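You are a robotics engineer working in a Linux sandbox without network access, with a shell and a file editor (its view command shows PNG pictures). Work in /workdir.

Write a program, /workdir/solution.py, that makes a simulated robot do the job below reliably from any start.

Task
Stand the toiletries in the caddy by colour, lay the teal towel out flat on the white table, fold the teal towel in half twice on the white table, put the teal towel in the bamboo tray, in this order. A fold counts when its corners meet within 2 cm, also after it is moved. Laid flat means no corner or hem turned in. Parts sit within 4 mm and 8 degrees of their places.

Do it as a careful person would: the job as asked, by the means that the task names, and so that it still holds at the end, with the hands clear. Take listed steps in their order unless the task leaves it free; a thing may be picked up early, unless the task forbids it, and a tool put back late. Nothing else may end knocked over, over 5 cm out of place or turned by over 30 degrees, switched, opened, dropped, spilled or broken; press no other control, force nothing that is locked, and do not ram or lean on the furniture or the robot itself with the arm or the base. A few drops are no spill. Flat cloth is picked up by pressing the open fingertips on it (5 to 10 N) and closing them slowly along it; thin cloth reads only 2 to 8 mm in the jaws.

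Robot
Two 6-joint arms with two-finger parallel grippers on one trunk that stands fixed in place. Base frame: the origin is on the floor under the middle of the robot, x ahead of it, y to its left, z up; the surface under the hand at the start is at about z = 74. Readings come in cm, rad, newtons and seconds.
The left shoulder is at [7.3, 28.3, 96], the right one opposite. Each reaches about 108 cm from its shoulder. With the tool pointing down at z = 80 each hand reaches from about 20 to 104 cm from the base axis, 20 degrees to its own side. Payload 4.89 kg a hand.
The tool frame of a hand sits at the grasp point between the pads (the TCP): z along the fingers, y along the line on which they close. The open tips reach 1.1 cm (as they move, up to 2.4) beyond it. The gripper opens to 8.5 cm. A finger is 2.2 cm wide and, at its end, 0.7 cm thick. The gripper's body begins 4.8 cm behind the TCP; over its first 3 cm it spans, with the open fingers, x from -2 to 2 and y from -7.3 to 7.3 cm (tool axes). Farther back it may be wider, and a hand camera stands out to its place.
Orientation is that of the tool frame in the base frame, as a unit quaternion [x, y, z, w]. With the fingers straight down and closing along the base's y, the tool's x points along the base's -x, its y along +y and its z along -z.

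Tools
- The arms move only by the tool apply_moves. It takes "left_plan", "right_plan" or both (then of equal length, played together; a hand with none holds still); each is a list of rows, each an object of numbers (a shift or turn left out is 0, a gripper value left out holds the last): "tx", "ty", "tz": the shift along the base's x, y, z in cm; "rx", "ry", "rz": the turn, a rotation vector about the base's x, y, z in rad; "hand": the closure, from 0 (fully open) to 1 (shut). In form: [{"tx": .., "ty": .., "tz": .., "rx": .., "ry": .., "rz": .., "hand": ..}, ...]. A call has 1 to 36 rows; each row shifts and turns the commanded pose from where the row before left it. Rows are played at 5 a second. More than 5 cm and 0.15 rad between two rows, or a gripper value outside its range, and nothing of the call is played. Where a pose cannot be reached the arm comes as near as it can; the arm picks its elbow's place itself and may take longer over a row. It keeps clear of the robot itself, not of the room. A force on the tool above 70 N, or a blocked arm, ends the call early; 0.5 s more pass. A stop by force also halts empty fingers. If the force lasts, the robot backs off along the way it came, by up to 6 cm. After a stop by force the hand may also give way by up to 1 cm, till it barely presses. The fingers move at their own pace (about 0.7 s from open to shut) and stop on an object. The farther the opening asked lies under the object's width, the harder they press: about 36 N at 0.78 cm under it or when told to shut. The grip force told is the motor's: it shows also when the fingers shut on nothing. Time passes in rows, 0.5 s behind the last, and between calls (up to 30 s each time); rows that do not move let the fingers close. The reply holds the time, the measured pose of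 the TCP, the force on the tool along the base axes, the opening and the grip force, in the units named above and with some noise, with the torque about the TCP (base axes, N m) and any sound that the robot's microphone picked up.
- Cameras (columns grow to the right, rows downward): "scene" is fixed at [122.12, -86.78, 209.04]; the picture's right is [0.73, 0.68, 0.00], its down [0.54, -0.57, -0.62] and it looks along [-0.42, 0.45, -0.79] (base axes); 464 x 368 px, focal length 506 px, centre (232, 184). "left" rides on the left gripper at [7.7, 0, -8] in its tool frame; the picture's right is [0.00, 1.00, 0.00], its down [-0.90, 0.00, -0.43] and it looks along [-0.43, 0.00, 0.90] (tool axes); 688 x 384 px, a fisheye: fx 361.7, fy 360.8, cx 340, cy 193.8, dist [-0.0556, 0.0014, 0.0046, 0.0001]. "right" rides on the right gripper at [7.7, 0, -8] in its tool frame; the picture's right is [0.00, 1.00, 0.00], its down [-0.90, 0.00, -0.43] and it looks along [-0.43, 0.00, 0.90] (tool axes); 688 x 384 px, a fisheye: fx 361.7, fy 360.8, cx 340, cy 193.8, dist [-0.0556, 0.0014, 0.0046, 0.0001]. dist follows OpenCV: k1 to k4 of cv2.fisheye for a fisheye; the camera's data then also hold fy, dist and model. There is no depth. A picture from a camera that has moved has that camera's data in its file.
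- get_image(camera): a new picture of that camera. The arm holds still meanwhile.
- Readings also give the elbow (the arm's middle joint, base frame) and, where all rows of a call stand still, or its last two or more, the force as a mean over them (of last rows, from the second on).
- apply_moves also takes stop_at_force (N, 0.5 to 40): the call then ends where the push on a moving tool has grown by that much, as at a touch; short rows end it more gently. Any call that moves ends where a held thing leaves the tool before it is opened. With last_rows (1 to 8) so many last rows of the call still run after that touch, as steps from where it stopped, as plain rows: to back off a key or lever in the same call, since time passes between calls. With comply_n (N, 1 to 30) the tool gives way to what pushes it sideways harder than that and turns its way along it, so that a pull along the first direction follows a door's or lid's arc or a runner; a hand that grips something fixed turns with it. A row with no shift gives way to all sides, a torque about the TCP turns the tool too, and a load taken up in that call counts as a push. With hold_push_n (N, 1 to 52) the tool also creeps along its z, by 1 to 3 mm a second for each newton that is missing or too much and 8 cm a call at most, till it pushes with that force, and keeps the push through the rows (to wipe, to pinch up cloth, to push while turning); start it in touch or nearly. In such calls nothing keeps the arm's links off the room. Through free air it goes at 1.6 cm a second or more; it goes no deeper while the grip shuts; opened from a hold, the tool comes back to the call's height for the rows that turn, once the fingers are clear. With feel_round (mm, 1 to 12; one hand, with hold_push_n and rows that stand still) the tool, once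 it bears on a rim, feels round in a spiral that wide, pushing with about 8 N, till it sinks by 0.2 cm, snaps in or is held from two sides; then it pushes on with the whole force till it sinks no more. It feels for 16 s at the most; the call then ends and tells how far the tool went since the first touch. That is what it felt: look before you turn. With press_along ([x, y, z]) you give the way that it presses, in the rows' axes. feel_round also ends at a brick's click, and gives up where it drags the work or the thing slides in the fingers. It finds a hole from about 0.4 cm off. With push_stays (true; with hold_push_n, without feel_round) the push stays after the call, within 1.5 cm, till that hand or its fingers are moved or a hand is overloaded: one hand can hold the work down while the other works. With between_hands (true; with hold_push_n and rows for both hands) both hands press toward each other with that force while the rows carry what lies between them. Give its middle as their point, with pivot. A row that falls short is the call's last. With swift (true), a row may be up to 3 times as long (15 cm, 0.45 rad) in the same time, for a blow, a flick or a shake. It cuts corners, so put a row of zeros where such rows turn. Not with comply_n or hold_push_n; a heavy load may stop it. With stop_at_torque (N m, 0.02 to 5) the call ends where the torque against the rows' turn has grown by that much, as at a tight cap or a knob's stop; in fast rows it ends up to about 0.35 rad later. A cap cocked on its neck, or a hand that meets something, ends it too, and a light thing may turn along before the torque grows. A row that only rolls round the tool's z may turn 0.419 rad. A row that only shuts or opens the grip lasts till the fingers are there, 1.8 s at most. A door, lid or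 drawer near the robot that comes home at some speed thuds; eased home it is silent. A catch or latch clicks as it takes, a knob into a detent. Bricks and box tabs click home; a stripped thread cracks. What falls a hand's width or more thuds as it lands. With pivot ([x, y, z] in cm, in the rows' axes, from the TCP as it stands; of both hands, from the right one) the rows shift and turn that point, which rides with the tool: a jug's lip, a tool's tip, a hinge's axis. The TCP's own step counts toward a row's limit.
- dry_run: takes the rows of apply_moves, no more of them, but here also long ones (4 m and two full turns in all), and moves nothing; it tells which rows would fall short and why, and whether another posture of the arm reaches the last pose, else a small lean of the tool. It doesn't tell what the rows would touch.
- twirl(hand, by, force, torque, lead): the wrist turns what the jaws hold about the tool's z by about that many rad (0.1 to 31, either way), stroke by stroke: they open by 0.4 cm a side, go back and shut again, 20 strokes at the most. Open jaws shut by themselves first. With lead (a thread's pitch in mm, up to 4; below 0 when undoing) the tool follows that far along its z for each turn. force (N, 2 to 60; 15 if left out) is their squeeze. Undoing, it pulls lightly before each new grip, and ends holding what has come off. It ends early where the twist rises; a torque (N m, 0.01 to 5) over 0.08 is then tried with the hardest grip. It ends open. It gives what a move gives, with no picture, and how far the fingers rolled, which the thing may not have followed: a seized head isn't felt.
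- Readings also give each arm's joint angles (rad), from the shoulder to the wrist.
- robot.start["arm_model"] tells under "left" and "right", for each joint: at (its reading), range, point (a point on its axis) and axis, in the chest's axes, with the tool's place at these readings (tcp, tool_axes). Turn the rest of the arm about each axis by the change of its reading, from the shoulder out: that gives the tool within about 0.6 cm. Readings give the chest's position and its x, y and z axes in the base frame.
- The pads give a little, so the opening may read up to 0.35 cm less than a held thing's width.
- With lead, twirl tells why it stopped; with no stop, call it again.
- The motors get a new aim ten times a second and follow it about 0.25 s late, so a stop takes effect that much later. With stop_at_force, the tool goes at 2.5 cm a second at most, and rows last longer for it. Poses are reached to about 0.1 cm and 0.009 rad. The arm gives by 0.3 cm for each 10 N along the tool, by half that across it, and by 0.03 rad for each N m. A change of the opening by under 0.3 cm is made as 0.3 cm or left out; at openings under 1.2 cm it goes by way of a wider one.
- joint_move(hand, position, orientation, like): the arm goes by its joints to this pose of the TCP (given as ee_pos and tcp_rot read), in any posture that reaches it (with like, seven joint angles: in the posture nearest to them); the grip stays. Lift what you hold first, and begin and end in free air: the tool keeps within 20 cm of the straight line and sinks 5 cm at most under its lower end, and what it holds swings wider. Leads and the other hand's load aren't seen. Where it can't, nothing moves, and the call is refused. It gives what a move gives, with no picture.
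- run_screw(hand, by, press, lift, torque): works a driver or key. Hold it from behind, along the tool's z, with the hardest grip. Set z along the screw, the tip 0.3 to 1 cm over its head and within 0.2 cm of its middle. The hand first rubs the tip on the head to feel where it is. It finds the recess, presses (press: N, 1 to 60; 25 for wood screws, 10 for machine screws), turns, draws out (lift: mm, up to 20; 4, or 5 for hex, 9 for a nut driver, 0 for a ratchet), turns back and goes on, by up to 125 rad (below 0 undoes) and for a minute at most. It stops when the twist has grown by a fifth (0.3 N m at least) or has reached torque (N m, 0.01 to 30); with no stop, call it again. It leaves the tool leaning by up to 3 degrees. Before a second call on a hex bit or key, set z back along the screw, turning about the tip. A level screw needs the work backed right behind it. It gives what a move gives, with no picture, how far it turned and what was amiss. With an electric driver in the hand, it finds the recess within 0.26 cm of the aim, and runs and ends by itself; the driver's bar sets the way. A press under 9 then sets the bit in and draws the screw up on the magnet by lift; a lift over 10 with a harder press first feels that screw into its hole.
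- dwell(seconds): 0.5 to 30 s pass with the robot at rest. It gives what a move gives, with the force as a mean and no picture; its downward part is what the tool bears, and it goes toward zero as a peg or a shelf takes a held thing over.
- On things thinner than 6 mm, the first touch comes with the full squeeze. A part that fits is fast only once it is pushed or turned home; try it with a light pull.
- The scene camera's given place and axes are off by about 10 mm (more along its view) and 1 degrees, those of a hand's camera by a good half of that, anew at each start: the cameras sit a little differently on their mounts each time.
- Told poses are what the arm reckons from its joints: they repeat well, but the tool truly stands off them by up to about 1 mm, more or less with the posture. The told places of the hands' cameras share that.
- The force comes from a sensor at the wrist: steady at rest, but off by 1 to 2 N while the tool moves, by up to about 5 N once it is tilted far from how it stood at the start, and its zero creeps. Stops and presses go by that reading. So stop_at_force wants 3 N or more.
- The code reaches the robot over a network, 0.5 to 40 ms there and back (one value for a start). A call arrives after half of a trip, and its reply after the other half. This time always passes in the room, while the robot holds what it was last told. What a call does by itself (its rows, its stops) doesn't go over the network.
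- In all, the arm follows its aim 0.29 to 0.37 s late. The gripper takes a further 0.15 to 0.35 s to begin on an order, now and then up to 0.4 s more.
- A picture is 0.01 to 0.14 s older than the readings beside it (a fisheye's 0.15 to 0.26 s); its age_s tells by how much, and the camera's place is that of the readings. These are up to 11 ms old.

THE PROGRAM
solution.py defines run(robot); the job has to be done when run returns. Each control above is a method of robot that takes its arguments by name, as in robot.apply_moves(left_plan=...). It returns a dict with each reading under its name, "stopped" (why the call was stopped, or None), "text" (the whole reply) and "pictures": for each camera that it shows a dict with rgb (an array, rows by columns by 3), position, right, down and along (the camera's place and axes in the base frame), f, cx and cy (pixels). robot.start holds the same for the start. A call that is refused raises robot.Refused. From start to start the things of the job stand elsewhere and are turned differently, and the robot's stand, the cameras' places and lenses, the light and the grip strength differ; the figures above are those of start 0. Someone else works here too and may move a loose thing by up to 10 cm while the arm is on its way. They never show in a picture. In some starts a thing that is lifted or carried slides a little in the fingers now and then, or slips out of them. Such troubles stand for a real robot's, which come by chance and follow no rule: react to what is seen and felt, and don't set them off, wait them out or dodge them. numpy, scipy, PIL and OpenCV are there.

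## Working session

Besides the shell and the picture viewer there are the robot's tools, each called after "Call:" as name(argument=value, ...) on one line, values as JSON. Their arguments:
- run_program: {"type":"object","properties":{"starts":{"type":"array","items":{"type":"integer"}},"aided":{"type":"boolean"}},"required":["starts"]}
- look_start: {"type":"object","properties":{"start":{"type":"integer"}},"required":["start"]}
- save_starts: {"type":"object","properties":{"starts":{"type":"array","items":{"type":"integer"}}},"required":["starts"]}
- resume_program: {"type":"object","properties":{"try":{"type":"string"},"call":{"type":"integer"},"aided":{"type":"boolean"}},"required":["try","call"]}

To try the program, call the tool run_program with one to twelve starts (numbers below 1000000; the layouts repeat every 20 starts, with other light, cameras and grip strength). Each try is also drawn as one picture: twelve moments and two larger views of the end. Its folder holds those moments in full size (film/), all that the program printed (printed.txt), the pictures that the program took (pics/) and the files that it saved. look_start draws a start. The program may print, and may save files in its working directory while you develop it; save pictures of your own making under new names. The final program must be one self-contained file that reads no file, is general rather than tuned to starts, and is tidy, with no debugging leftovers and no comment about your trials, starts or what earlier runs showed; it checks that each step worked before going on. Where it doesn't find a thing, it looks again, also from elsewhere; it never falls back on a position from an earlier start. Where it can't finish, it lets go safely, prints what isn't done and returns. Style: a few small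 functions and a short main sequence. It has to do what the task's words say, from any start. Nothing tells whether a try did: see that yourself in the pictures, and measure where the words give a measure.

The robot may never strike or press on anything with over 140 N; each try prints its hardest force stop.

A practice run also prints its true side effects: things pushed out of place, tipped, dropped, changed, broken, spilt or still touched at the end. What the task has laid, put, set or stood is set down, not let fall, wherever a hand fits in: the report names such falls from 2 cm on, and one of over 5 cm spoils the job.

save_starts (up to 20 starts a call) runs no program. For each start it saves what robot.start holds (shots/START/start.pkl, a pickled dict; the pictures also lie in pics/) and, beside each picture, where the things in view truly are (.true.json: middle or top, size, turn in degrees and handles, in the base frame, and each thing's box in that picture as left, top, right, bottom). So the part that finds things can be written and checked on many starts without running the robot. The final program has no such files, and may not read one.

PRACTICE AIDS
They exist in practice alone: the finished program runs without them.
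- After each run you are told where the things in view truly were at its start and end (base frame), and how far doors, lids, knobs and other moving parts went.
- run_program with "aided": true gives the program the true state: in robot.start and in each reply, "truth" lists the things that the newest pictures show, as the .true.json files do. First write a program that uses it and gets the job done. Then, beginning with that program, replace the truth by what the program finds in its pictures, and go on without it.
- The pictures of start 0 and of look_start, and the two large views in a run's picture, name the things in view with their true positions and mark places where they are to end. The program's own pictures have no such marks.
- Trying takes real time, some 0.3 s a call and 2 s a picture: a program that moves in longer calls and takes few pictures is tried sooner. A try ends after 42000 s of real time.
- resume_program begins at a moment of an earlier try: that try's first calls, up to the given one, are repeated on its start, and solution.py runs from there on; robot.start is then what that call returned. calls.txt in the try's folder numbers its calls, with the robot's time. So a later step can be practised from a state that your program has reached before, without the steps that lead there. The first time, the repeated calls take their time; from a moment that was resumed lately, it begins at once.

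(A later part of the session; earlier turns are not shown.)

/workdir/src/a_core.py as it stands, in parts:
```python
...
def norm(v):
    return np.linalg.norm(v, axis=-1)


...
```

Call:
run_program(starts=[112,113,114,115,116,117,118,119,120,121,122,123])

```text
start 112: the program ran to its end; ended at 689 s after 416 calls; force stops 0; side effects: none; picture: runs/051_start112/film.png
truly, at the start (base frame, cm): caddy middle [41.6, 44.9, 75.8], turned -94.0 degrees; shampoo miniature middle [56.9, 37.8, 79.0], turned -107.0 degrees; shower gel miniature middle [69.2, 25.2, 78.6], turned -72.0 degrees; lotion miniature middle [43.2, 24.3, 78.4], turned 14.0 degrees; after-sun miniature middle [73.5, 46.3, 78.2], turned -161.0 degrees; wrapped soap middle [71.0, 18.6, 77.3], turned -175.0 degrees; teal towel middle [47.2, -4.0, 76.2], its own corners [[43.4, 6.6, 74.6], [39.3, -4.0, 74.4], [37.2, -15.6, 74.6], [48.4, 4.4, 78.3]], 28% lying open; white table top [65.0, 0.0, 74.0], turned -90.0 degrees; bamboo tray top [50.0, -37.5, 74.5], turned -90.0 degrees; bamboo tray middle [50.0, -37.5, 75.2], turned -90.0 degrees
truly, at the end (base frame, cm): caddy middle [41.6, 44.9, 75.8], turned -94.0 degrees; shampoo miniature middle [42.2, 54.8, 79.8], turned -33.0 degrees; shower gel miniature middle [41.9, 49.9, 79.4], turned -12.0 degrees; lotion miniature middle [41.5, 44.9, 79.2], turned 73.0 degrees; after-sun miniature middle [41.3, 39.9, 79.0], turned -161.0 degrees; wrapped soap middle [40.9, 34.8, 78.1], turned -94.0 degrees; teal towel middle [50.4, -36.5, 75.7], its own corners [[59.9, -42.9, 77.0], [60.2, -42.4, 75.9], [60.7, -42.9, 75.3], [60.5, -42.9, 74.8]], 26% lying open; white table top [65.0, 0.0, 74.0], turned -90.0 degrees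; bamboo tray top [50.0, -37.5, 74.5], turned -90.0 degrees; bamboo tray middle [50.0, -37.5, 75.2], turned -90.0 degrees

start 113: the program ran to its end; ended at 1188 s after 685 calls; force stops 1, the hardest at 70 N; side effects: none; picture: runs/051_start113/film.png
truly, at the start (base frame, cm): caddy middle [37.6, 19.9, 75.8], turned 90.0 degrees; shampoo miniature middle [70.8, 22.2, 79.0], turned -5.0 degrees; shower gel miniature middle [54.2, 38.2, 78.6], turned 139.0 degrees; lotion miniature middle [54.2, 13.8, 78.4], turned 4.0 degrees; after-sun miniature middle [28.5, 25.1, 78.2], turned 3.0 degrees; wrapped soap middle [62.9, 14.2, 77.3], turned -7.0 degrees; teal towel middle [41.0, -12.7, 76.1], its own corners [[37.1, -1.3, 74.6], [32.9, -10.7, 74.6], [32.2, -26.5, 74.3], [41.3, -4.1, 80.0]], 27% lying open; white table top [60.0, -10.0, 74.0], turned -90.0 degrees; bamboo tray top [45.0, -47.5, 74.5], turned -90.0 degrees; round vase middle [85.0, 35.0, 81.6], turned -90.0 degrees
truly, at the end (base frame, cm): caddy middle [37.6, 19.9, 75.8], turned 90.0 degrees; shampoo miniature middle [37.5, 10.0, 79.8], turned -5.0 degrees; shower gel miniature middle [37.6, 14.9, 79.4], turned 139.0 degrees; lotion miniature middle [37.6, 19.9, 79.2], turned 4.0 degrees; after-sun miniature middle [37.5, 25.0, 79.0], turned 3.0 degrees; wrapped soap middle [37.6, 29.9, 78.1], turned -89.0 degrees; teal towel middle [44.8, -46.9, 75.7], its own corners [[53.9, -40.7, 74.8], [54.6, -40.2, 75.3], [55.3, -40.2, 75.8], [54.5, -40.7, 76.9]], 26% lying open; white table top [60.0, -10.0, 74.0], turned -90.0 degrees; bamboo tray top [45.0, -47.5, 74.5], turned -90.0 degrees; bamboo tray middle [45.0, -47.5, 75.2], turned -90.0 degrees

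start 114: the program ran to its end; ended at 663 s after 408 calls; force stops 0; side effects: none; picture: runs/051_start114/film.png
truly, at the start (base frame, cm): caddy middle [38.6, 25.8, 75.8], turned -98.0 degrees; shampoo miniature middle [49.2, 46.4, 79.0], turned 36.0 degrees; shower gel miniature middle [63.6, 18.8, 78.6], turned -164.0 degrees; lotion miniature middle [52.3, 23.4, 78.4], turned 63.0 degrees; after-sun miniature middle [50.7, 29.2, 78.2], turned -147.0 degrees; wrapped soap middle [71.9, 40.4, 77.3], turned -139.0 degrees; teal towel middle [46.5, -10.5, 76.0], its own corners [[44.8, 0.8, 74.5], [38.9, -7.9, 74.7], [33.7, -19.9, 74.4], [48.7, -2.3, 80.0]], 28% lying open; white table top [65.0, -5.0, 74.0], turned -90.0 degrees; bamboo tray top [50.0, -42.5, 74.5], turned -90.0 degrees; round vase middle [90.0, 40.0, 81.6], turned -90.0 degrees
truly, at the end (base frame, cm): caddy middle [38.6, 25.8, 75.8], turned -98.0 degrees; shampoo miniature middle [39.9, 35.6, 79.8], turned 81.0 degrees; shower gel miniature middle [39.3, 30.8, 79.4], turned -104.0 degrees; lotion miniature middle [38.5, 25.8, 79.2], turned 123.0 degrees; after-sun miniature middle [37.7, 20.8, 79.0], turned -151.0 degrees; wrapped soap middle [37.1, 16.0, 78.1], turned -98.0 degrees; teal towel middle [50.0, -41.3, 75.7], its own corners [[59.4, -34.3, 75.3], [59.0, -34.4, 74.8], [59.3, -34.0, 76.6], [59.8, -34.0, 75.9]], 25% lying open; white table top [65.0, -5.0, 74.0], turned -90.0 degrees; bamboo tray top [50.0, -42.5, 74.5], turned -90.0 degrees; bamboo tray middle [50.0, -42.5, 75.2], turned -90.0 degrees

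start 115: the program ran to its end; ended at 1048 s after 576 calls; force stops 0; side effects: none; picture: runs/051_start115/film.png
truly, at the start (base frame, cm): caddy middle [35.9, 23.6, 75.8], turned 73.0 degrees; shampoo miniature middle [43.0, 54.0, 79.0], turned -27.0 degrees; shower gel miniature middle [62.9, 21.8, 78.6], turned 152.0 degrees; lotion miniature middle [54.5, 48.1, 78.4], turned 148.0 degrees; after-sun miniature middle [63.9, 36.9, 78.2], turned -28.0 degrees; wrapped soap middle [48.6, 28.1, 77.3], turned -134.0 degrees; teal towel middle [42.4, -7.0, 76.1], its own corners [[43.0, 4.2, 74.3], [34.8, -3.6, 74.7], [28.5, -12.4, 74.3], [45.7, 0.1, 79.7]], 27% lying open; white table top [60.0, 0.0, 74.0], turned -90.0 degrees; bamboo tray top [45.0, -37.5, 74.5], turned -90.0 degrees; round vase middle [85.0, 45.0, 81.6], turned -90.0 degrees; bamboo tray middle [45.0, -37.5, 75.2], turned -90.0 degrees
truly, at the end (base frame, cm): caddy middle [35.9, 23.6, 75.8], turned 73.0 degrees; shampoo miniature middle [33.0, 14.1, 79.8], turned 4.0 degrees; shower gel miniature middle [34.5, 18.8, 79.4], turned -163.0 degrees; lotion miniature middle [35.9, 23.6, 79.2], turned 163.0 degrees; after-sun miniature middle [37.5, 28.5, 79.0], turned 32.0 degrees; wrapped soap middle [39.0, 33.2, 78.1], turned -108.0 degrees; teal towel middle [45.1, -37.8, 75.7], its own corners [[54.3, -44.4, 76.9], [55.2, -44.6, 75.8], [54.4, -45.2, 75.4], [54.5, -44.7, 74.8]], 25% lying open; white table top [60.0, 0.0, 74.0], turned -90.0 degrees; bamboo tray top [45.0, -37.5, 74.5], turned -90.0 degrees; bamboo tray middle [45.0, -37.5, 75.2], turned -90.0 degrees

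start 116: the program ran to its end; ended at 950 s after 539 calls; force stops 0; side effects: none; picture: runs/051_start116/film.png
truly, at the start (base frame, cm): caddy middle [41.8, 47.5, 75.8], turned -91.0 degrees; shampoo miniature middle [77.9, 39.7, 79.0], turned 52.0 degrees; shower gel miniature middle [70.7, 54.0, 78.6], turned 146.0 degrees; lotion miniature middle [51.6, 29.8, 78.4], turned -58.0 degrees; after-sun miniature middle [33.8, 45.5, 78.2], turned 17.0 degrees; wrapped soap middle [50.2, 45.2, 77.3], turned 47.0 degrees; teal towel middle [49.8, 5.5, 76.3], its own corners [[45.8, 17.0, 74.5], [41.6, 7.5, 74.6], [41.2, -7.9, 74.9], [50.1, 14.2, 79.8]], 26% lying open; white table top [65.0, 5.0, 74.0], turned -90.0 degrees; bamboo tray top [50.0, -32.5, 74.5], turned -90.0 degrees
truly, at the end (base frame, cm): caddy middle [41.8, 47.5, 75.8], turned -91.0 degrees; shampoo miniature middle [42.1, 57.5, 79.8], turned 52.0 degrees; shower gel miniature middle [41.9, 52.5, 79.4], turned 71.0 degrees; lotion miniature middle [41.8, 47.6, 79.2], turned 3.0 degrees; after-sun miniature middle [41.7, 42.5, 79.0], turned -13.0 degrees; wrapped soap middle [41.6, 37.5, 78.1], turned 89.0 degrees; teal towel middle [50.5, -32.9, 75.7], its own corners [[59.8, -39.7, 76.9], [60.6, -39.7, 75.9], [60.1, -39.8, 75.3], [60.1, -39.4, 74.8]], 26% lying open; white table top [65.0, 5.0, 74.0], turned -90.0 degrees; bamboo tray top [50.0, -32.5, 74.5], turned -90.0 degrees; bamboo tray middle [50.0, -32.5, 75.2], turned -90.0 degrees

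start 117: the program ran to its end; ended at 2876 s after 1489 calls; force stops 0; side effects: none; picture: runs/051_start117/film.png
truly, at the start (base frame, cm): caddy middle [39.9, 25.9, 75.8], turned 76.0 degrees; shampoo miniature middle [62.0, 23.1, 79.0], turned 150.0 degrees; shower gel miniature middle [51.2, 21.9, 78.6], turned 76.0 degrees; lotion miniature middle [57.8, 39.2, 78.4], turned 145.0 degrees; after-sun miniature middle [36.5, 51.5, 78.2], turned 94.0 degrees; wrapped soap middle [69.8, 41.1, 77.3], turned -163.0 degrees; teal towel middle [45.8, -7.4, 76.1], its own corners [[41.9, 4.0, 74.6], [37.6, -5.4, 74.6], [36.6, -21.0, 74.3], [45.8, 1.1, 80.1]], 28% lying open; white table top [60.0, 0.0, 74.0], turned -90.0 degrees; bamboo tray top [45.0, -37.5, 74.5], turned -90.0 degrees; round vase middle [85.0, 45.0, 81.6], turned -90.0 degrees; bamboo tray middle [45.0, -37.5, 75.2], turned -90.0 degrees
truly, at the end (base frame, cm): caddy middle [39.8, 25.9, 75.8], turned 76.0 degrees; shampoo miniature middle [37.4, 16.3, 79.8], turned -150.0 degrees; shower gel miniature middle [38.6, 21.0, 79.4], turned 137.0 degrees; lotion miniature middle [39.7, 25.9, 79.2], turned -170.0 degrees; after-sun miniature middle [40.9, 30.8, 79.0], turned 94.0 degrees; wrapped soap middle [42.3, 35.6, 78.1], turned -104.0 degrees; teal towel middle [45.1, -36.9, 75.7], its own corners [[55.0, -43.6, 74.8], [54.8, -43.7, 75.4], [54.7, -43.6, 76.0], [54.5, -43.4, 76.9]], 25% lying open; white table top [60.0, 0.0, 74.0], turned -90.0 degrees; bamboo tray top [45.0, -37.5, 74.5], turned -90.0 degrees; bamboo tray middle [45.0, -37.5, 75.2], turned -90.0 degrees

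start 118: the program ran to its end; ended at 1050 s after 565 calls; force stops 0; side effects: none; picture: runs/051_start118/film.png
truly, at the start (base frame, cm): caddy middle [45.3, 37.3, 75.8], turned 89.0 degrees; shampoo miniature middle [63.8, 43.8, 79.0], turned -124.0 degrees; shower gel miniature middle [62.3, 27.2, 78.6], turned 53.0 degrees; lotion miniature middle [68.7, 8.5, 78.4], turned -4.0 degrees; after-sun miniature middle [41.3, 17.1, 78.2], turned 111.0 degrees; wrapped soap middle [74.8, 24.5, 77.3], turned -31.0 degrees; teal towel middle [49.2, -9.2, 76.1], its own corners [[43.7, 0.8, 74.5], [41.0, -10.1, 74.5], [40.0, -21.0, 74.6], [45.9, -1.0, 79.2]], 28% lying open; white table top [65.0, -5.0, 74.0], turned -90.0 degrees; bamboo tray top [50.0, -42.5, 74.5], turned -90.0 degrees; bamboo tray middle [50.0, -42.5, 75.2], turned -90.0 degrees; round vase middle [90.0, 40.0, 81.6], turned -90.0 degrees
truly, at the end (base frame, cm): caddy middle [45.3, 37.3, 75.8], turned 89.0 degrees; shampoo miniature middle [45.2, 27.3, 79.8], turned -119.0 degrees; shower gel miniature middle [45.2, 32.2, 79.4], turned 114.0 degrees; lotion miniature middle [45.3, 37.3, 79.2], turned -4.0 degrees; after-sun miniature middle [45.4, 42.4, 79.0], turned 112.0 degrees; wrapped soap middle [45.4, 47.3, 78.1], turned -91.0 degrees; teal towel middle [50.4, -42.1, 75.7], its own corners [[60.6, -48.3, 75.4], [60.2, -47.9, 74.8], [60.1, -48.4, 77.0], [60.9, -48.4, 75.9]], 26% lying open; white table top [65.0, -5.0, 74.0], turned -90.0 degrees; bamboo tray top [50.0, -42.5, 74.5], turned -90.0 degrees; bamboo tray middle [50.0, -42.5, 75.2], turned -90.0 degrees

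start 119: the program ran to its end; ended at 2227 s after 1197 calls; force stops 0; side effects: none; picture: runs/051_start119/film.png
truly, at the start (base frame, cm): caddy middle [36.2, 18.3, 75.8], turned 101.0 degrees; shampoo miniature middle [67.4, 18.5, 79.0], turned 14.0 degrees; shower gel miniature middle [33.1, 35.6, 78.6], turned 6.0 degrees; lotion miniature middle [38.4, 42.8, 78.4], turned 138.0 degrees; after-sun miniature middle [70.0, 11.6, 78.2], turned -110.0 degrees; wrapped soap middle [48.5, 31.6, 77.3], turned -83.0 degrees; teal towel middle [41.1, -14.2, 76.1], its own corners [[38.1, -2.3, 74.6], [33.4, -11.2, 74.7], [27.9, -25.6, 74.3], [42.5, -6.1, 80.1]], 28% lying open; white table top [60.0, -10.0, 74.0], turned -90.0 degrees; bamboo tray top [45.0, -47.5, 74.5], turned -90.0 degrees; round vase middle [85.0, 35.0, 81.6], turned -90.0 degrees
truly, at the end (base frame, cm): caddy middle [36.1, 18.3, 75.8], turned 101.0 degrees; shampoo miniature middle [38.1, 8.5, 79.8], turned 14.0 degrees; shower gel miniature middle [37.1, 13.4, 79.4], turned 7.0 degrees; lotion miniature middle [36.1, 18.3, 79.2], turned 124.0 degrees; after-sun miniature middle [35.1, 23.2, 79.0], turned -110.0 degrees; wrapped soap middle [34.1, 28.1, 78.1], turned -79.0 degrees; teal towel middle [45.8, -46.5, 75.7], its own corners [[55.0, -39.5, 76.0], [54.2, -38.5, 76.9], [54.9, -38.9, 74.8], [54.8, -38.6, 75.5]], 26% lying open; white table top [60.0, -10.0, 74.0], turned -90.0 degrees; bamboo tray top [45.0, -47.5, 74.5], turned -90.0 degrees; bamboo tray middle [45.0, -47.5, 75.2], turned -90.0 degrees

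start 120: the program ran to its end; ended at 870 s after 501 calls; force stops 0; side effects: none; picture: runs/051_start120/film.png
truly, at the start (base frame, cm): caddy middle [53.5, 26.5, 75.8], turned -87.0 degrees; shampoo miniature middle [44.2, 26.5, 79.0], turned -8.0 degrees; shower gel miniature middle [38.0, 17.0, 78.6], turned -147.0 degrees; lotion miniature middle [75.9, 38.1, 78.4], turned -94.0 degrees; after-sun miniature middle [61.9, 33.8, 78.2], turned 87.0 degrees; wrapped soap middle [68.6, 44.4, 77.3], turned 148.0 degrees; teal towel middle [53.4, -20.9, 76.0], its own corners [[47.6, -11.0, 74.5], [45.4, -21.9, 74.6], [45.0, -33.8, 74.7], [49.4, -13.0, 79.0]], 28% lying open; white table top [70.0, -10.0, 74.0], turned -90.0 degrees; bamboo tray top [55.0, -47.5, 74.5], turned -90.0 degrees; round vase middle [95.0, 35.0, 81.6], turned -90.0 degrees; bamboo tray middle [55.0, -47.5, 75.2], turned -90.0 degrees
truly, at the end (base frame, cm): caddy middle [53.5, 26.5, 75.8], turned -87.0 degrees; shampoo miniature middle [52.8, 36.5, 79.8], turned -23.0 degrees; shower gel miniature middle [53.2, 31.5, 79.4], turned -147.0 degrees; lotion miniature middle [53.5, 26.5, 79.2], turned -94.0 degrees; after-sun miniature middle [53.7, 21.5, 79.0], turned 87.0 degrees; wrapped soap middle [54.0, 16.4, 78.1], turned -87.0 degrees; teal towel middle [55.5, -45.9, 75.7], its own corners [[66.6, -50.7, 76.2], [65.7, -50.8, 76.8], [66.5, -50.8, 75.0], [66.5, -50.8, 75.6]], 26% lying open; white table top [70.0, -10.0, 74.0], turned -90.0 degrees; bamboo tray top [55.0, -47.5, 74.5], turned -90.0 degrees; bamboo tray middle [55.0, -47.5, 75.2], turned -90.0 degrees

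start 121: the program ran to its end; ended at 2209 s after 1199 calls; force stops 0; side effects: none; picture: runs/051_start121/film.png
truly, at the start (base frame, cm): caddy middle [34.2, 19.7, 75.8], turned -91.0 degrees; shampoo miniature middle [64.4, 23.7, 79.0], turned 173.0 degrees; shower gel miniature middle [54.0, 11.5, 78.6], turned -138.0 degrees; lotion miniature middle [48.0, 21.2, 78.4], turned 62.0 degrees; after-sun miniature middle [63.2, 41.1, 78.2], turned 49.0 degrees; wrapped soap middle [54.4, 24.6, 77.3], turned 26.0 degrees; teal towel middle [36.4, -13.0, 75.9], its own corners [[33.9, -2.1, 74.5], [28.9, -11.0, 74.5], [25.1, -24.7, 74.6], [38.5, -4.5, 80.1]], 29% lying open; white table top [55.0, -10.0, 74.0], turned -90.0 degrees; bamboo tray top [40.0, -47.5, 74.5], turned -90.0 degrees; round vase middle [80.0, 35.0, 81.6], turned -90.0 degrees; bamboo tray middle [40.0, -47.5, 75.2], turned -90.0 degrees
truly, at the end (base frame, cm): caddy middle [34.2, 19.7, 75.8], turned -91.0 degrees; shampoo miniature middle [34.3, 29.6, 79.8], turned 173.0 degrees; shower gel miniature middle [34.2, 24.7, 79.4], turned -78.0 degrees; lotion miniature middle [34.1, 19.8, 79.2], turned 62.0 degrees; after-sun miniature middle [34.2, 14.6, 79.0], turned 168.0 degrees; wrapped soap middle [34.1, 9.8, 78.1], turned 89.0 degrees; teal towel middle [41.2, -46.6, 75.7], its own corners [[51.3, -53.3, 75.4], [51.0, -53.2, 74.8], [50.2, -52.9, 76.8], [51.6, -52.6, 75.9]], 27% lying open; white table top [55.0, -10.0, 74.0], turned -90.0 degrees; bamboo tray top [40.0, -47.5, 74.5], turned -90.0 degrees; bamboo tray middle [40.0, -47.5, 75.2], turned -90.0 degrees

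start 122: the program ran to its end; ended at 733 s after 424 calls; force stops 0; side effects: none; picture: runs/051_start122/film.png
truly, at the start (base frame, cm): caddy middle [44.2, 20.3, 75.8], turned 98.0 degrees; shampoo miniature middle [65.4, 16.1, 79.0], turned -45.0 degrees; shower gel miniature middle [70.0, 40.9, 78.6], turned 157.0 degrees; lotion miniature middle [46.0, 39.8, 78.4], turned 160.0 degrees; after-sun miniature middle [63.5, 31.2, 78.2], turned -31.0 degrees; wrapped soap middle [69.6, 24.4, 77.3], turned 23.0 degrees; teal towel middle [48.5, -7.3, 76.1], its own corners [[44.6, 4.2, 74.6], [40.4, -5.2, 74.6], [39.0, -21.0, 74.3], [48.9, 1.2, 80.0]], 27% lying open; white table top [65.0, -5.0, 74.0], turned -90.0 degrees; bamboo tray top [50.0, -42.5, 74.5], turned -90.0 degrees; bamboo tray middle [50.0, -42.5, 75.2], turned -90.0 degrees; round vase middle [90.0, 40.0, 81.6], turned -90.0 degrees
truly, at the end (base frame, cm): caddy middle [44.2, 20.2, 75.8], turned 98.0 degrees; shampoo miniature middle [45.6, 10.3, 79.8], turned -45.0 degrees; shower gel miniature middle [45.0, 15.4, 79.4], turned 157.0 degrees; lotion miniature middle [44.3, 20.2, 79.2], turned 160.0 degrees; after-sun miniature middle [43.5, 25.2, 79.0], turned -31.0 degrees; wrapped soap middle [42.9, 30.1, 78.1], turned 98.0 degrees; teal towel middle [50.6, -42.3, 75.7], its own corners [[60.8, -48.8, 75.3], [60.5, -48.4, 74.8], [60.4, -48.5, 76.8], [61.1, -48.3, 75.8]], 26% lying open; white table top [65.0, -5.0, 74.0], turned -90.0 degrees; bamboo tray top [50.0, -42.5, 74.5], turned -90.0 degrees; bamboo tray middle [50.0, -42.5, 75.2], turned -90.0 degrees

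start 123: the program ran to its end; ended at 4917 s after 3241 calls; force stops 0; side effects: none; picture: runs/051_start123/film.png
truly, at the start (base frame, cm): caddy middle [31.3, 33.1, 75.8], turned -94.0 degrees; shampoo miniature middle [39.9, 31.1, 79.0], turned 78.0 degrees; shower gel miniature middle [39.6, 21.0, 78.6], turned -76.0 degrees; lotion miniature middle [44.7, 41.4, 78.4], turned 16.0 degrees; after-sun miniature middle [60.2, 23.8, 78.2], turned -50.0 degrees; wrapped soap middle [46.5, 34.1, 77.3], turned 143.0 degrees; teal towel middle [36.4, -10.7, 76.0], its own corners [[33.3, 0.6, 74.5], [28.5, -8.8, 74.7], [24.1, -21.8, 74.7], [37.1, -2.4, 79.8]], 30% lying open; white table top [55.0, -5.0, 74.0], turned -90.0 degrees; bamboo tray top [40.0, -42.5, 74.5], turned -90.0 degrees; round vase middle [80.0, 40.0, 81.6], turned -90.0 degrees; bamboo tray middle [40.0, -42.5, 75.2], turned -90.0 degrees
truly, at the end (base frame, cm): caddy middle [31.3, 33.1, 75.8], turned -95.0 degrees; shampoo miniature middle [32.1, 43.1, 79.8], turned 152.0 degrees; shower gel miniature middle [31.7, 38.2, 79.4], turned -79.0 degrees; lotion miniature middle [31.4, 33.2, 79.2], turned 72.0 degrees; after-sun miniature middle [30.9, 28.2, 79.0], turned -40.0 degrees; wrapped soap middle [30.5, 23.2, 78.1], turned 86.0 degrees; teal towel middle [40.3, -42.1, 75.7], its own corners [[50.5, -48.4, 75.3], [50.0, -48.6, 74.8], [49.9, -48.1, 76.7], [51.1, -48.1, 75.8]], 26% lying open; white table top [55.0, -5.0, 74.0], turned -90.0 degrees; bamboo tray top [40.0, -42.5, 74.5], turned -90.0 degrees; bamboo tray middle [40.0, -42.5, 75.2], turned -90.0 degrees
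```

```bash
cd /workdir; for s in $(seq 112 123); do echo "== $s: $(cat runs/051_start$s/printed.txt | head -3)"; done; ls runs/051_start113; grep -n -i 'force' runs/051_start113/calls.txt | grep -v stop_at_force | head; head -5 runs/051_start113/calls.txt
```

```text
== 112: 
== 113: 
== 114: 
== 115: 
== 116: 
== 117: 
== 118: 
== 119: 
== 120: 
== 121: 
== 122: 
== 123: 
calls.txt
film
film.png
pics
printed.txt
solution.py
1 1.9 s apply_moves
2 3.0 s dwell
3 3.0 s get_image
4 4.1 s dwell
5 4.1 s get_image
```

View /workdir/runs/051_start113/film.png

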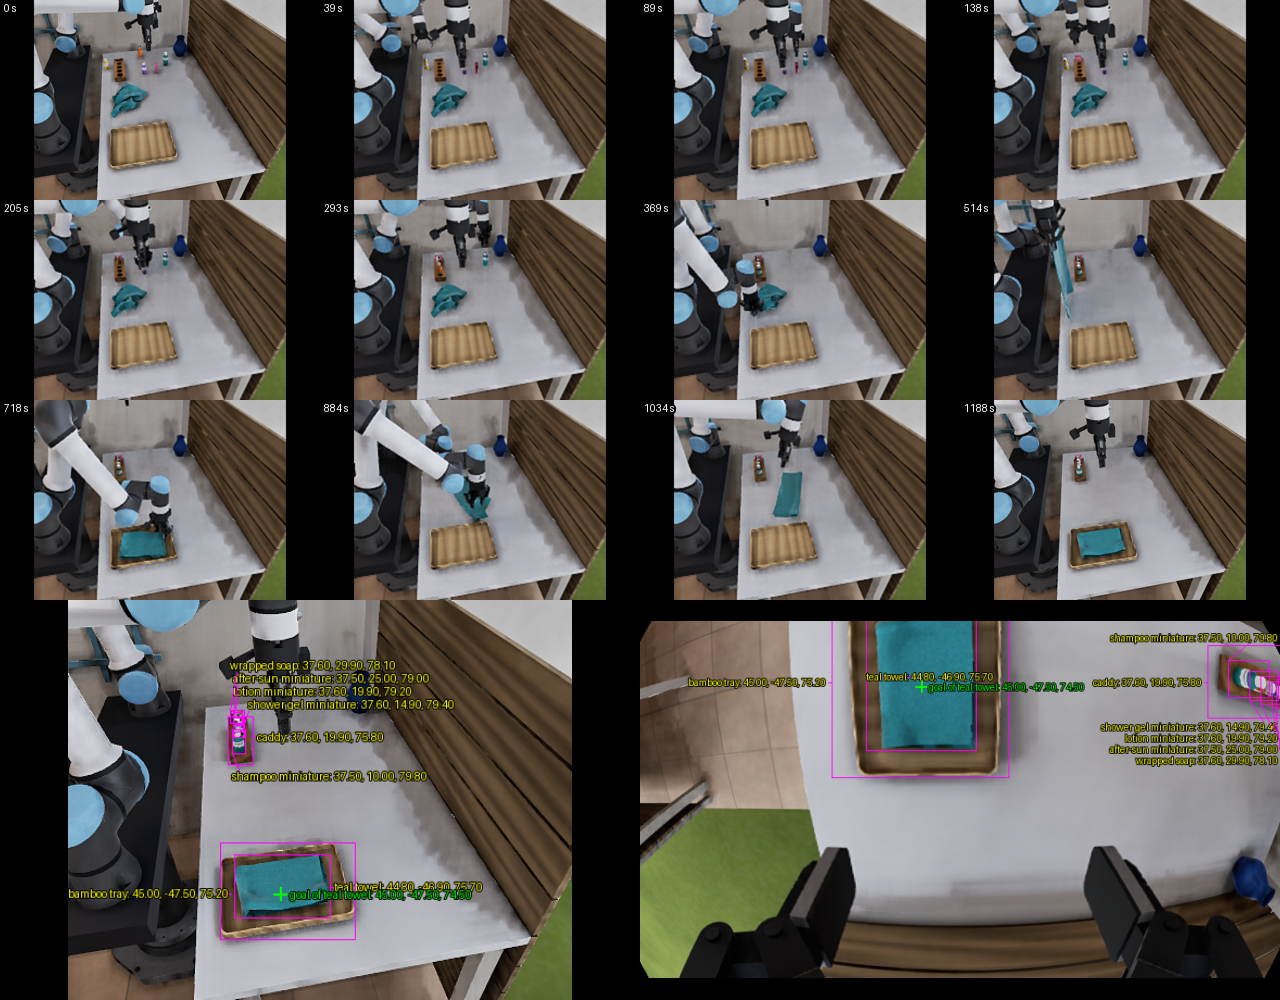

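View /workdir/runs/051_start123/film.png

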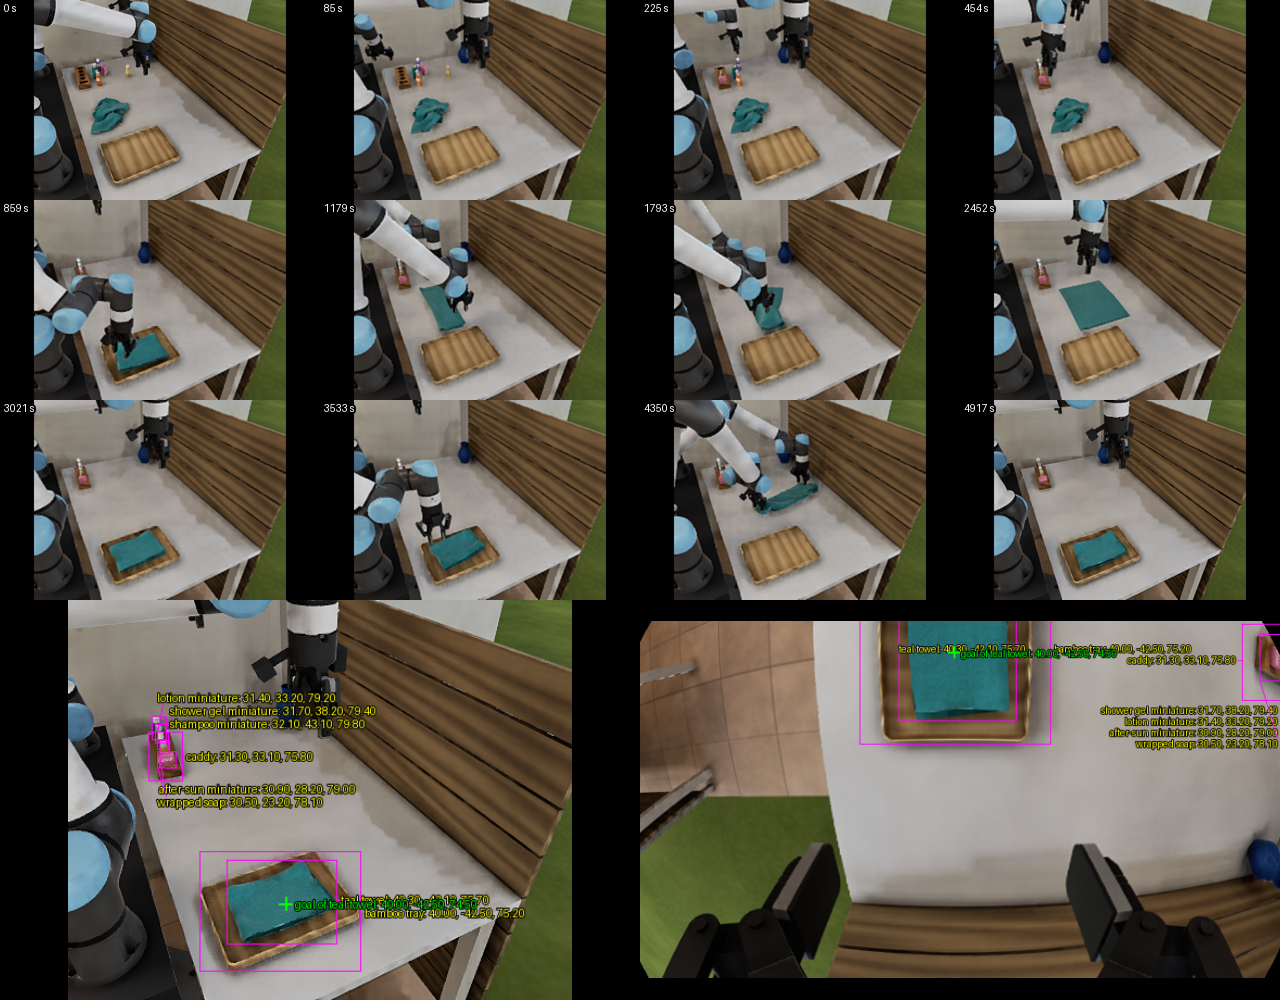

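```bash
cd /workdir && cat > dev/m051.py <<'EOF'
import numpy as np
D={112:([41.6,44.9,-94],[[42.2,54.8],[41.9,49.9],[41.5,44.9],[41.3,39.9],[40.9,34.8]],-94,[[59.9,-42.9,77.0],[60.2,-42.4,75.9],[60.7,-42.9,75.3],[60.5,-42.9,74.8]]),
113:([37.6,19.9,90],[[37.5,10.0],[37.6,14.9],[37.6,19.9],[37.5,25.0],[37.6,29.9]],-89,[[53.9,-40.7,74.8],[54.6,-40.2,75.3],[55.3,-40.2,75.8],[54.5,-40.7,76.9]]),
114:([38.6,25.8,-98],[[39.9,35.6],[39.3,30.8],[38.5,25.8],[37.7,20.8],[37.1,16.0]],-98,[[59.4,-34.3,75.3],[59.0,-34.4,74.8],[59.3,-34.0,76.6],[59.8,-34.0,75.9]]),
115:([35.9,23.6,73],[[33.0,14.1],[34.5,18.8],[35.9,23.6],[37.5,28.5],[39.0,33.2]],-108,[[54.3,-44.4,76.9],[55.2,-44.6,75.8],[54.4,-45.2,75.4],[54.5,-44.7,74.8]]),
116:([41.8,47.5,-91],[[42.1,57.5],[41.9,52.5],[41.8,47.6],[41.7,42.5],[41.6,37.5]],89,[[59.8,-39.7,76.9],[60.6,-39.7,75.9],[60.1,-39.8,75.3],[60.1,-39.4,74.8]]),
117:([39.8,25.9,76],[[37.4,16.3],[38.6,21.0],[39.7,25.9],[40.9,30.8],[42.3,35.6]],-104,[[55.0,-43.6,74.8],[54.8,-43.7,75.4],[54.7,-43.6,76.0],[54.5,-43.4,76.9]]),
118:([45.3,37.3,89],[[45.2,27.3],[45.2,32.2],[45.3,37.3],[45.4,42.4],[45.4,47.3]],-91,[[60.6,-48.3,75.4],[60.2,-47.9,74.8],[60.1,-48.4,77.0],[60.9,-48.4,75.9]]),
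119:([36.1,18.3,101],[[38.1,8.5],[37.1,13.4],[36.1,18.3],[35.1,23.2],[34.1,28.1]],-79,[[55.0,-39.5,76.0],[54.2,-38.5,76.9],[54.9,-38.9,74.8],[54.8,-38.6,75.5]]),
120:([53.5,26.5,-87],[[52.8,36.5],[53.2,31.5],[53.5,26.5],[53.7,21.5],[54.0,16.4]],-87,[[66.6,-50.7,76.2],[65.7,-50.8,76.8],[66.5,-50.8,75.0],[66.5,-50.8,75.6]]),
121:([34.2,19.7,-91],[[34.3,29.6],[34.2,24.7],[34.1,19.8],[34.2,14.6],[34.1,9.8]],89,[[51.3,-53.3,75.4],[51.0,-53.2,74.8],[50.2,-52.9,76.8],[51.6,-52.6,75.9]]),
122:([44.2,20.2,98],[[45.6,10.3],[45.0,15.4],[44.3,20.2],[43.5,25.2],[42.9,30.1]],98,[[60.8,-48.8,75.3],[60.5,-48.4,74.8],[60.4,-48.5,76.8],[61.1,-48.3,75.8]]),
123:([31.3,33.1,-95],[[32.1,43.1],[31.7,38.2],[31.4,33.2],[30.9,28.2],[30.5,23.2]],86,[[50.5,-48.4,75.3],[50.0,-48.6,74.8],[49.9,-48.1,76.7],[51.1,-48.1,75.8]])}
for s,(c,it,so,k) in D.items():
    a=np.radians(c[2]); pl=np.array(c[:2])+np.outer([-10,-5,0,5,10],[np.cos(a),np.sin(a)])
    k=np.array(k); k=k[np.argsort(k[:,2])]
    print(s,"item off %.2f"%np.linalg.norm(pl-it,axis=1).max(),"soap turn",(so-c[2]+90)%180-90,"corners level %.2f"%np.linalg.norm(k[:,None,:2]-k[:,:2],axis=-1).max(),"3D %.2f"%np.linalg.norm(k[:,None]-k,axis=-1).max(),"gaps",np.diff(k[:,2]).round(1))
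EOF
python3 dev/m051.py; ls runs/051_start123/pics | wc -l; ls runs/051_start123/pics | head -8;  ls runs/051_start123/pics | tail -4; grep -v 'apply_moves$\|dwell$\|get_image$\|dry_run$' runs/051_start113/calls.txt | head; cat dev/track.py | head -60; grep -h 'TRACK\|track' runs/049_start100/log.txt | head
```

```text
112 item off 0.12 soap turn 0 corners level 0.80 3D 2.28 gaps [0.5 0.6 1.1]
113 item off 0.14 soap turn 1 corners level 1.49 3D 2.18 gaps [0.5 0.5 1.1]
114 item off 0.21 soap turn 0 corners level 0.89 3D 1.87 gaps [0.5 0.6 0.7]
115 item off 0.18 soap turn -1 corners level 1.00 3D 2.13 gaps [0.6 0.4 1.1]
116 item off 0.13 soap turn 0 corners level 0.80 3D 2.14 gaps [0.5 0.6 1. ]
117 item off 0.12 soap turn 0 corners level 0.54 3D 2.17 gaps [0.6 0.6 0.9]
118 item off 0.10 soap turn 0 corners level 0.86 3D 2.26 gaps [0.6 0.5 1.1]
119 item off 0.09 soap turn 0 corners level 1.28 3D 2.25 gaps [0.7 0.5 0.9]
120 item off 0.18 soap turn 0 corners level 0.91 3D 1.97 gaps [0.6 0.6 0.6]
121 item off 0.14 soap turn 0 corners level 1.43 3D 2.17 gaps [0.6 0.5 0.9]
122 item off 0.18 soap turn 0 corners level 0.73 3D 2.00 gaps [0.5 0.5 1. ]
123 item off 0.14 soap turn 1 corners level 1.21 3D 1.97 gaps [0.5 0.5 0.9]
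924
000_left.json
000_left.png
000_right.json
000_right.png
000_scene.json
000_scene.png
003_left.json
003_left.png
987_left.json
987_left.png
991_right.json
991_right.png
def g1(a): return ' '.join(f'{v:.1f}' for v in np.ravel(a))
def TRACK(stage, centre, a, b, **more):
    if 'teal towel' not in _S['T']: return
    C = towel_truth()[:, :2] - centre
    if stage == 1:
        _X.update(order=sorted(range(4), key=lambda k: (C[k] @ unit(b) < 0, C[k] @ unit(a) < 0)), u=a, v=np.sign(np.sin(b - a)), on='1'); _X['o1'] = _X['order']; rec('1before', mid=centre, **more)
    elif stage == 2:
        o = _X.get('o1') or sorted(range(4), key=lambda k: (C[k] @ unit(a) < 0, towel_truth()[k, 2]))
        _X.update(order=[o[0], o[1], o[3], o[2]], u=a, v=np.sign(np.sin(b - a)), on='2'); rec('2before', mid=centre, **more)
    elif stage == 3: _X['on'] = '3'; rec('3before', **more)
    else: _X['u'] += a
def views(arms, cloth, tag, which=(0, 1, 2), corners=slice(0, 4)):
    C = towel_truth()[_X['order']]; c = C[corners].mean(0); hand = LEFT if c[1] > 3 else RIGHT; yaw = heading(cloth.middle - c[:2])
    arms.travel({h: ASIDE[h] for h in BOTH if h != hand})
    for k, (p, yaw, pitch, distance) in enumerate(((c, 0, LOOK_DOWN, 24), (lifted(cloth.middle, 75), 0, LOOK_DOWN, 32), (c, wrap(yaw), -0.35, 22))):
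        if k in which: keep(arms, arms.inspect(hand, p, distance, yaw, pitch, floor=80), hand, f'{tag}view{k}')
def KEEP(arms, view, hand, cloth, k):
    if 'teal towel' not in _S['T']: return
    with gzip.open(f"v_{_X['id']}_{_X['on']}c{_S['n']}.pkz", 'wb') as f: pickle.dump(dict(pic=view.picture, mount=arms.mount[hand], C=towel_truth()[_X['order']], pose=dict(arms.pose), tray=arms.room.tray, box=cloth.box(), k=k, z=cloth.z, outline=cloth.outline, u=_X['u'], v=_X['v'], hand=hand), f)
def DONE(cloth):
    if 'teal towel' in _S['T']: rec(f"{_X['on']}done", area=round(cloth.area), box=cloth.box(), rect=cloth.rectangle() is not None, z=cloth.z, mid=_S['T']['teal towel'].get('centre'))
def SEEN(cloth, tries):
    r = cloth.rectangle(); _X['on'] = False
    log('SEEN', tries, _S['T'].get('teal towel', {}).get('lies_open'), None if r is None else sides(r))
    if r is not None and 'teal towel' in _S['T']: _X['order'] = [0, 1, 2, 3]; rec('0done', box=r, tries=tries)
```

```bash
cd /workdir && cat dev/head.py | head -70; ls runs/049_start100 | head -40; ls dev | head -150; cat dev/build.sh
```

```text
import json, pickle, gzip
def which():
    c = _S['T']['caddy']['centre']
    return int(np.argmin([norm(np.subtract(c[:2], p)) for p in _CADDIES]))
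_X = {'on': False, 'u': 0.0, 'v': 1, 'order': [0, 1, 2, 3], 'id': '', 'par': {}}
def rec(tag, **more):
    t = _S['T']['teal towel']; C = towel_truth()[_X['order']]
    R = np.c_[turned(C[:, :2] - C[0, :2], -_X['u']) * [1, _X['v']], C[:, 2] - 74]
    log(tag, R.round(1).tolist(), t['lies_open'], t['top_z'], more or '')
    with open('rec.jsonl', 'a') as f: print(json.dumps(dict(id=_X['id'], call=_S['n'], tag=tag.strip(), R=R.round(2).tolist(), C=C.tolist(), u=float(_X['u']), open=t['lies_open'], top=t['top_z'], par=_X['par'], **more), default=lambda x: np.asarray(x).tolist()), file=f)
def keep(arms, view, hand, tag):
    with gzip.open(f"v_{_X['id']}_{tag}.pkz", 'wb') as f: pickle.dump(dict(pic=view.picture, mount=arms.mount[hand], C=towel_truth()[_X['order']], pose=dict(arms.pose), tray=arms.room.tray), f)
def DEBUG(arms, tag, hands, **more):
    if _X['on']:
        v = arms.look(hands[0], 0.5); rec(_X['on'] + tag.strip(), w=[arms.width(h) for h in hands], g=[arms.reply[h + '_grip_force'] for h in hands], pose=[arms.pose[h].round(2) for h in hands], **more); keep(arms, v, hands[0], _X['on'] + tag.strip())
def box(cloth):
    r = cloth.rectangle()
    if r is None: r = cv2.boxPoints(cv2.minAreaRect(cloth.outline.astype(np.float32))).astype(float)
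    return r
def frame_of(corners, length):
    k = min(range(2), key=lambda k: abs(sides(corners)[[k, k + 2]].mean() - length))
    a, b, c, d = np.roll(corners, -k, 0)
    return (a + d) / 2, (b + c) / 2, (a + b) / 2, (c + d) / 2
def run_in(room, across):
    way = room.tray[2] + np.pi / 2 * across
    return way + np.pi * (unit(way) @ (room.tray[:2] - (room.low + room.high) / 2) < 0)
def close_ups(arms, cloth, f):
    C = towel_truth()[_X['order']]; c = C[:2 if f == 1 else 4].mean(0); hand = LEFT if c[1] > 0 else RIGHT; yaw = heading(cloth.middle - c[:2])
    arms.travel({h: ASIDE[h] for h in BOTH if h != hand})
    for k, (turn, pitch, distance) in enumerate(((0, -0.4, 24), (0, 0.3, 22))[:1 if f == 1 else 2]):
        keep(arms, arms.inspect(hand, c, distance, wrap(yaw + turn), pitch, floor=80), hand, f'{f}close{k}')
calls.txt
film
film.png
log.txt
pics
printed.txt
rec.jsonl
solution.py
v__1c328.pkz
v__1c334.pkz
v__1c496.pkz
v__1c502.pkz
v__2c358.pkz
v__2c526.pkz
v__3c556.pkz
an5.py
an6.py
an7.py
an8.py
an9.py
base0.py
br.sh
build.sh
caddies.py
cal.pkl
cam.py
core_tmp.py
cv.py
data.py
dbg.py
final.sh
fold8.py
fold9.py
h_fold_hang.py
head.py
kin.py
lib.py
lint.py
m.png
m051.py
m1.png
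main_drop.py
main_items.py
main_r1.py
main_r2.py
main_r3.py
main_r4.py
main_r5.py
main_r6.py
main_r7.py
main_x1.py
main_x2.py
main_x3.py
main_x4.py
main_x5.py
main_x6.py
main_x7.py
main_x8.py
main_x9.py
mkres.py
mkres2.py
mkres3.py
mont.py
near.py
nodebug.py
o1.txt
o2.txt
pic.py
pv.py
q.py
res.py
sc0.png
sc1.png
sc2.png
sc3.png
solution_final1.py
src_011
src_013
src_015
src_031
src_033
src_039
src_042
src_043
src_049
t_10.py
t_11.py
t_12.py
t_13.py
t_14.py
t_15.py
t_16.py
t_17.py
t_18.py
t_19.py
t_20.py
t_21.py
t_22.py
t_23.py
t_24.py
t_25.py
t_26.py
t_27.py
t_28.py
t_29.py
t_30.py
t_31.py
t_32.py
t_33.py
t_34.py
t_35.py
t_36.py
t_5.py
t_6.py
t_7.py
t_8.py
t_9.py
t_c.py
t_c2.py
t_cal.py
t_collect.py
t_d.py
t_e.py
t_e2.py
t_f.py
t_i.py
t_l.py
t_m.py
t_o.py
t_p.py
t_r.py
t_s.py
t_w.py
tc.py
tc2.py
tops.py
track.py
vw.py
x0.py
#!/bin/sh
# usage: build.sh [extra files]  -> solution.py ; also dev/lib.py (sources only)
cd /workdir; cat src/*.py > dev/lib.py; cat src/*.py "$@" > solution.py
```

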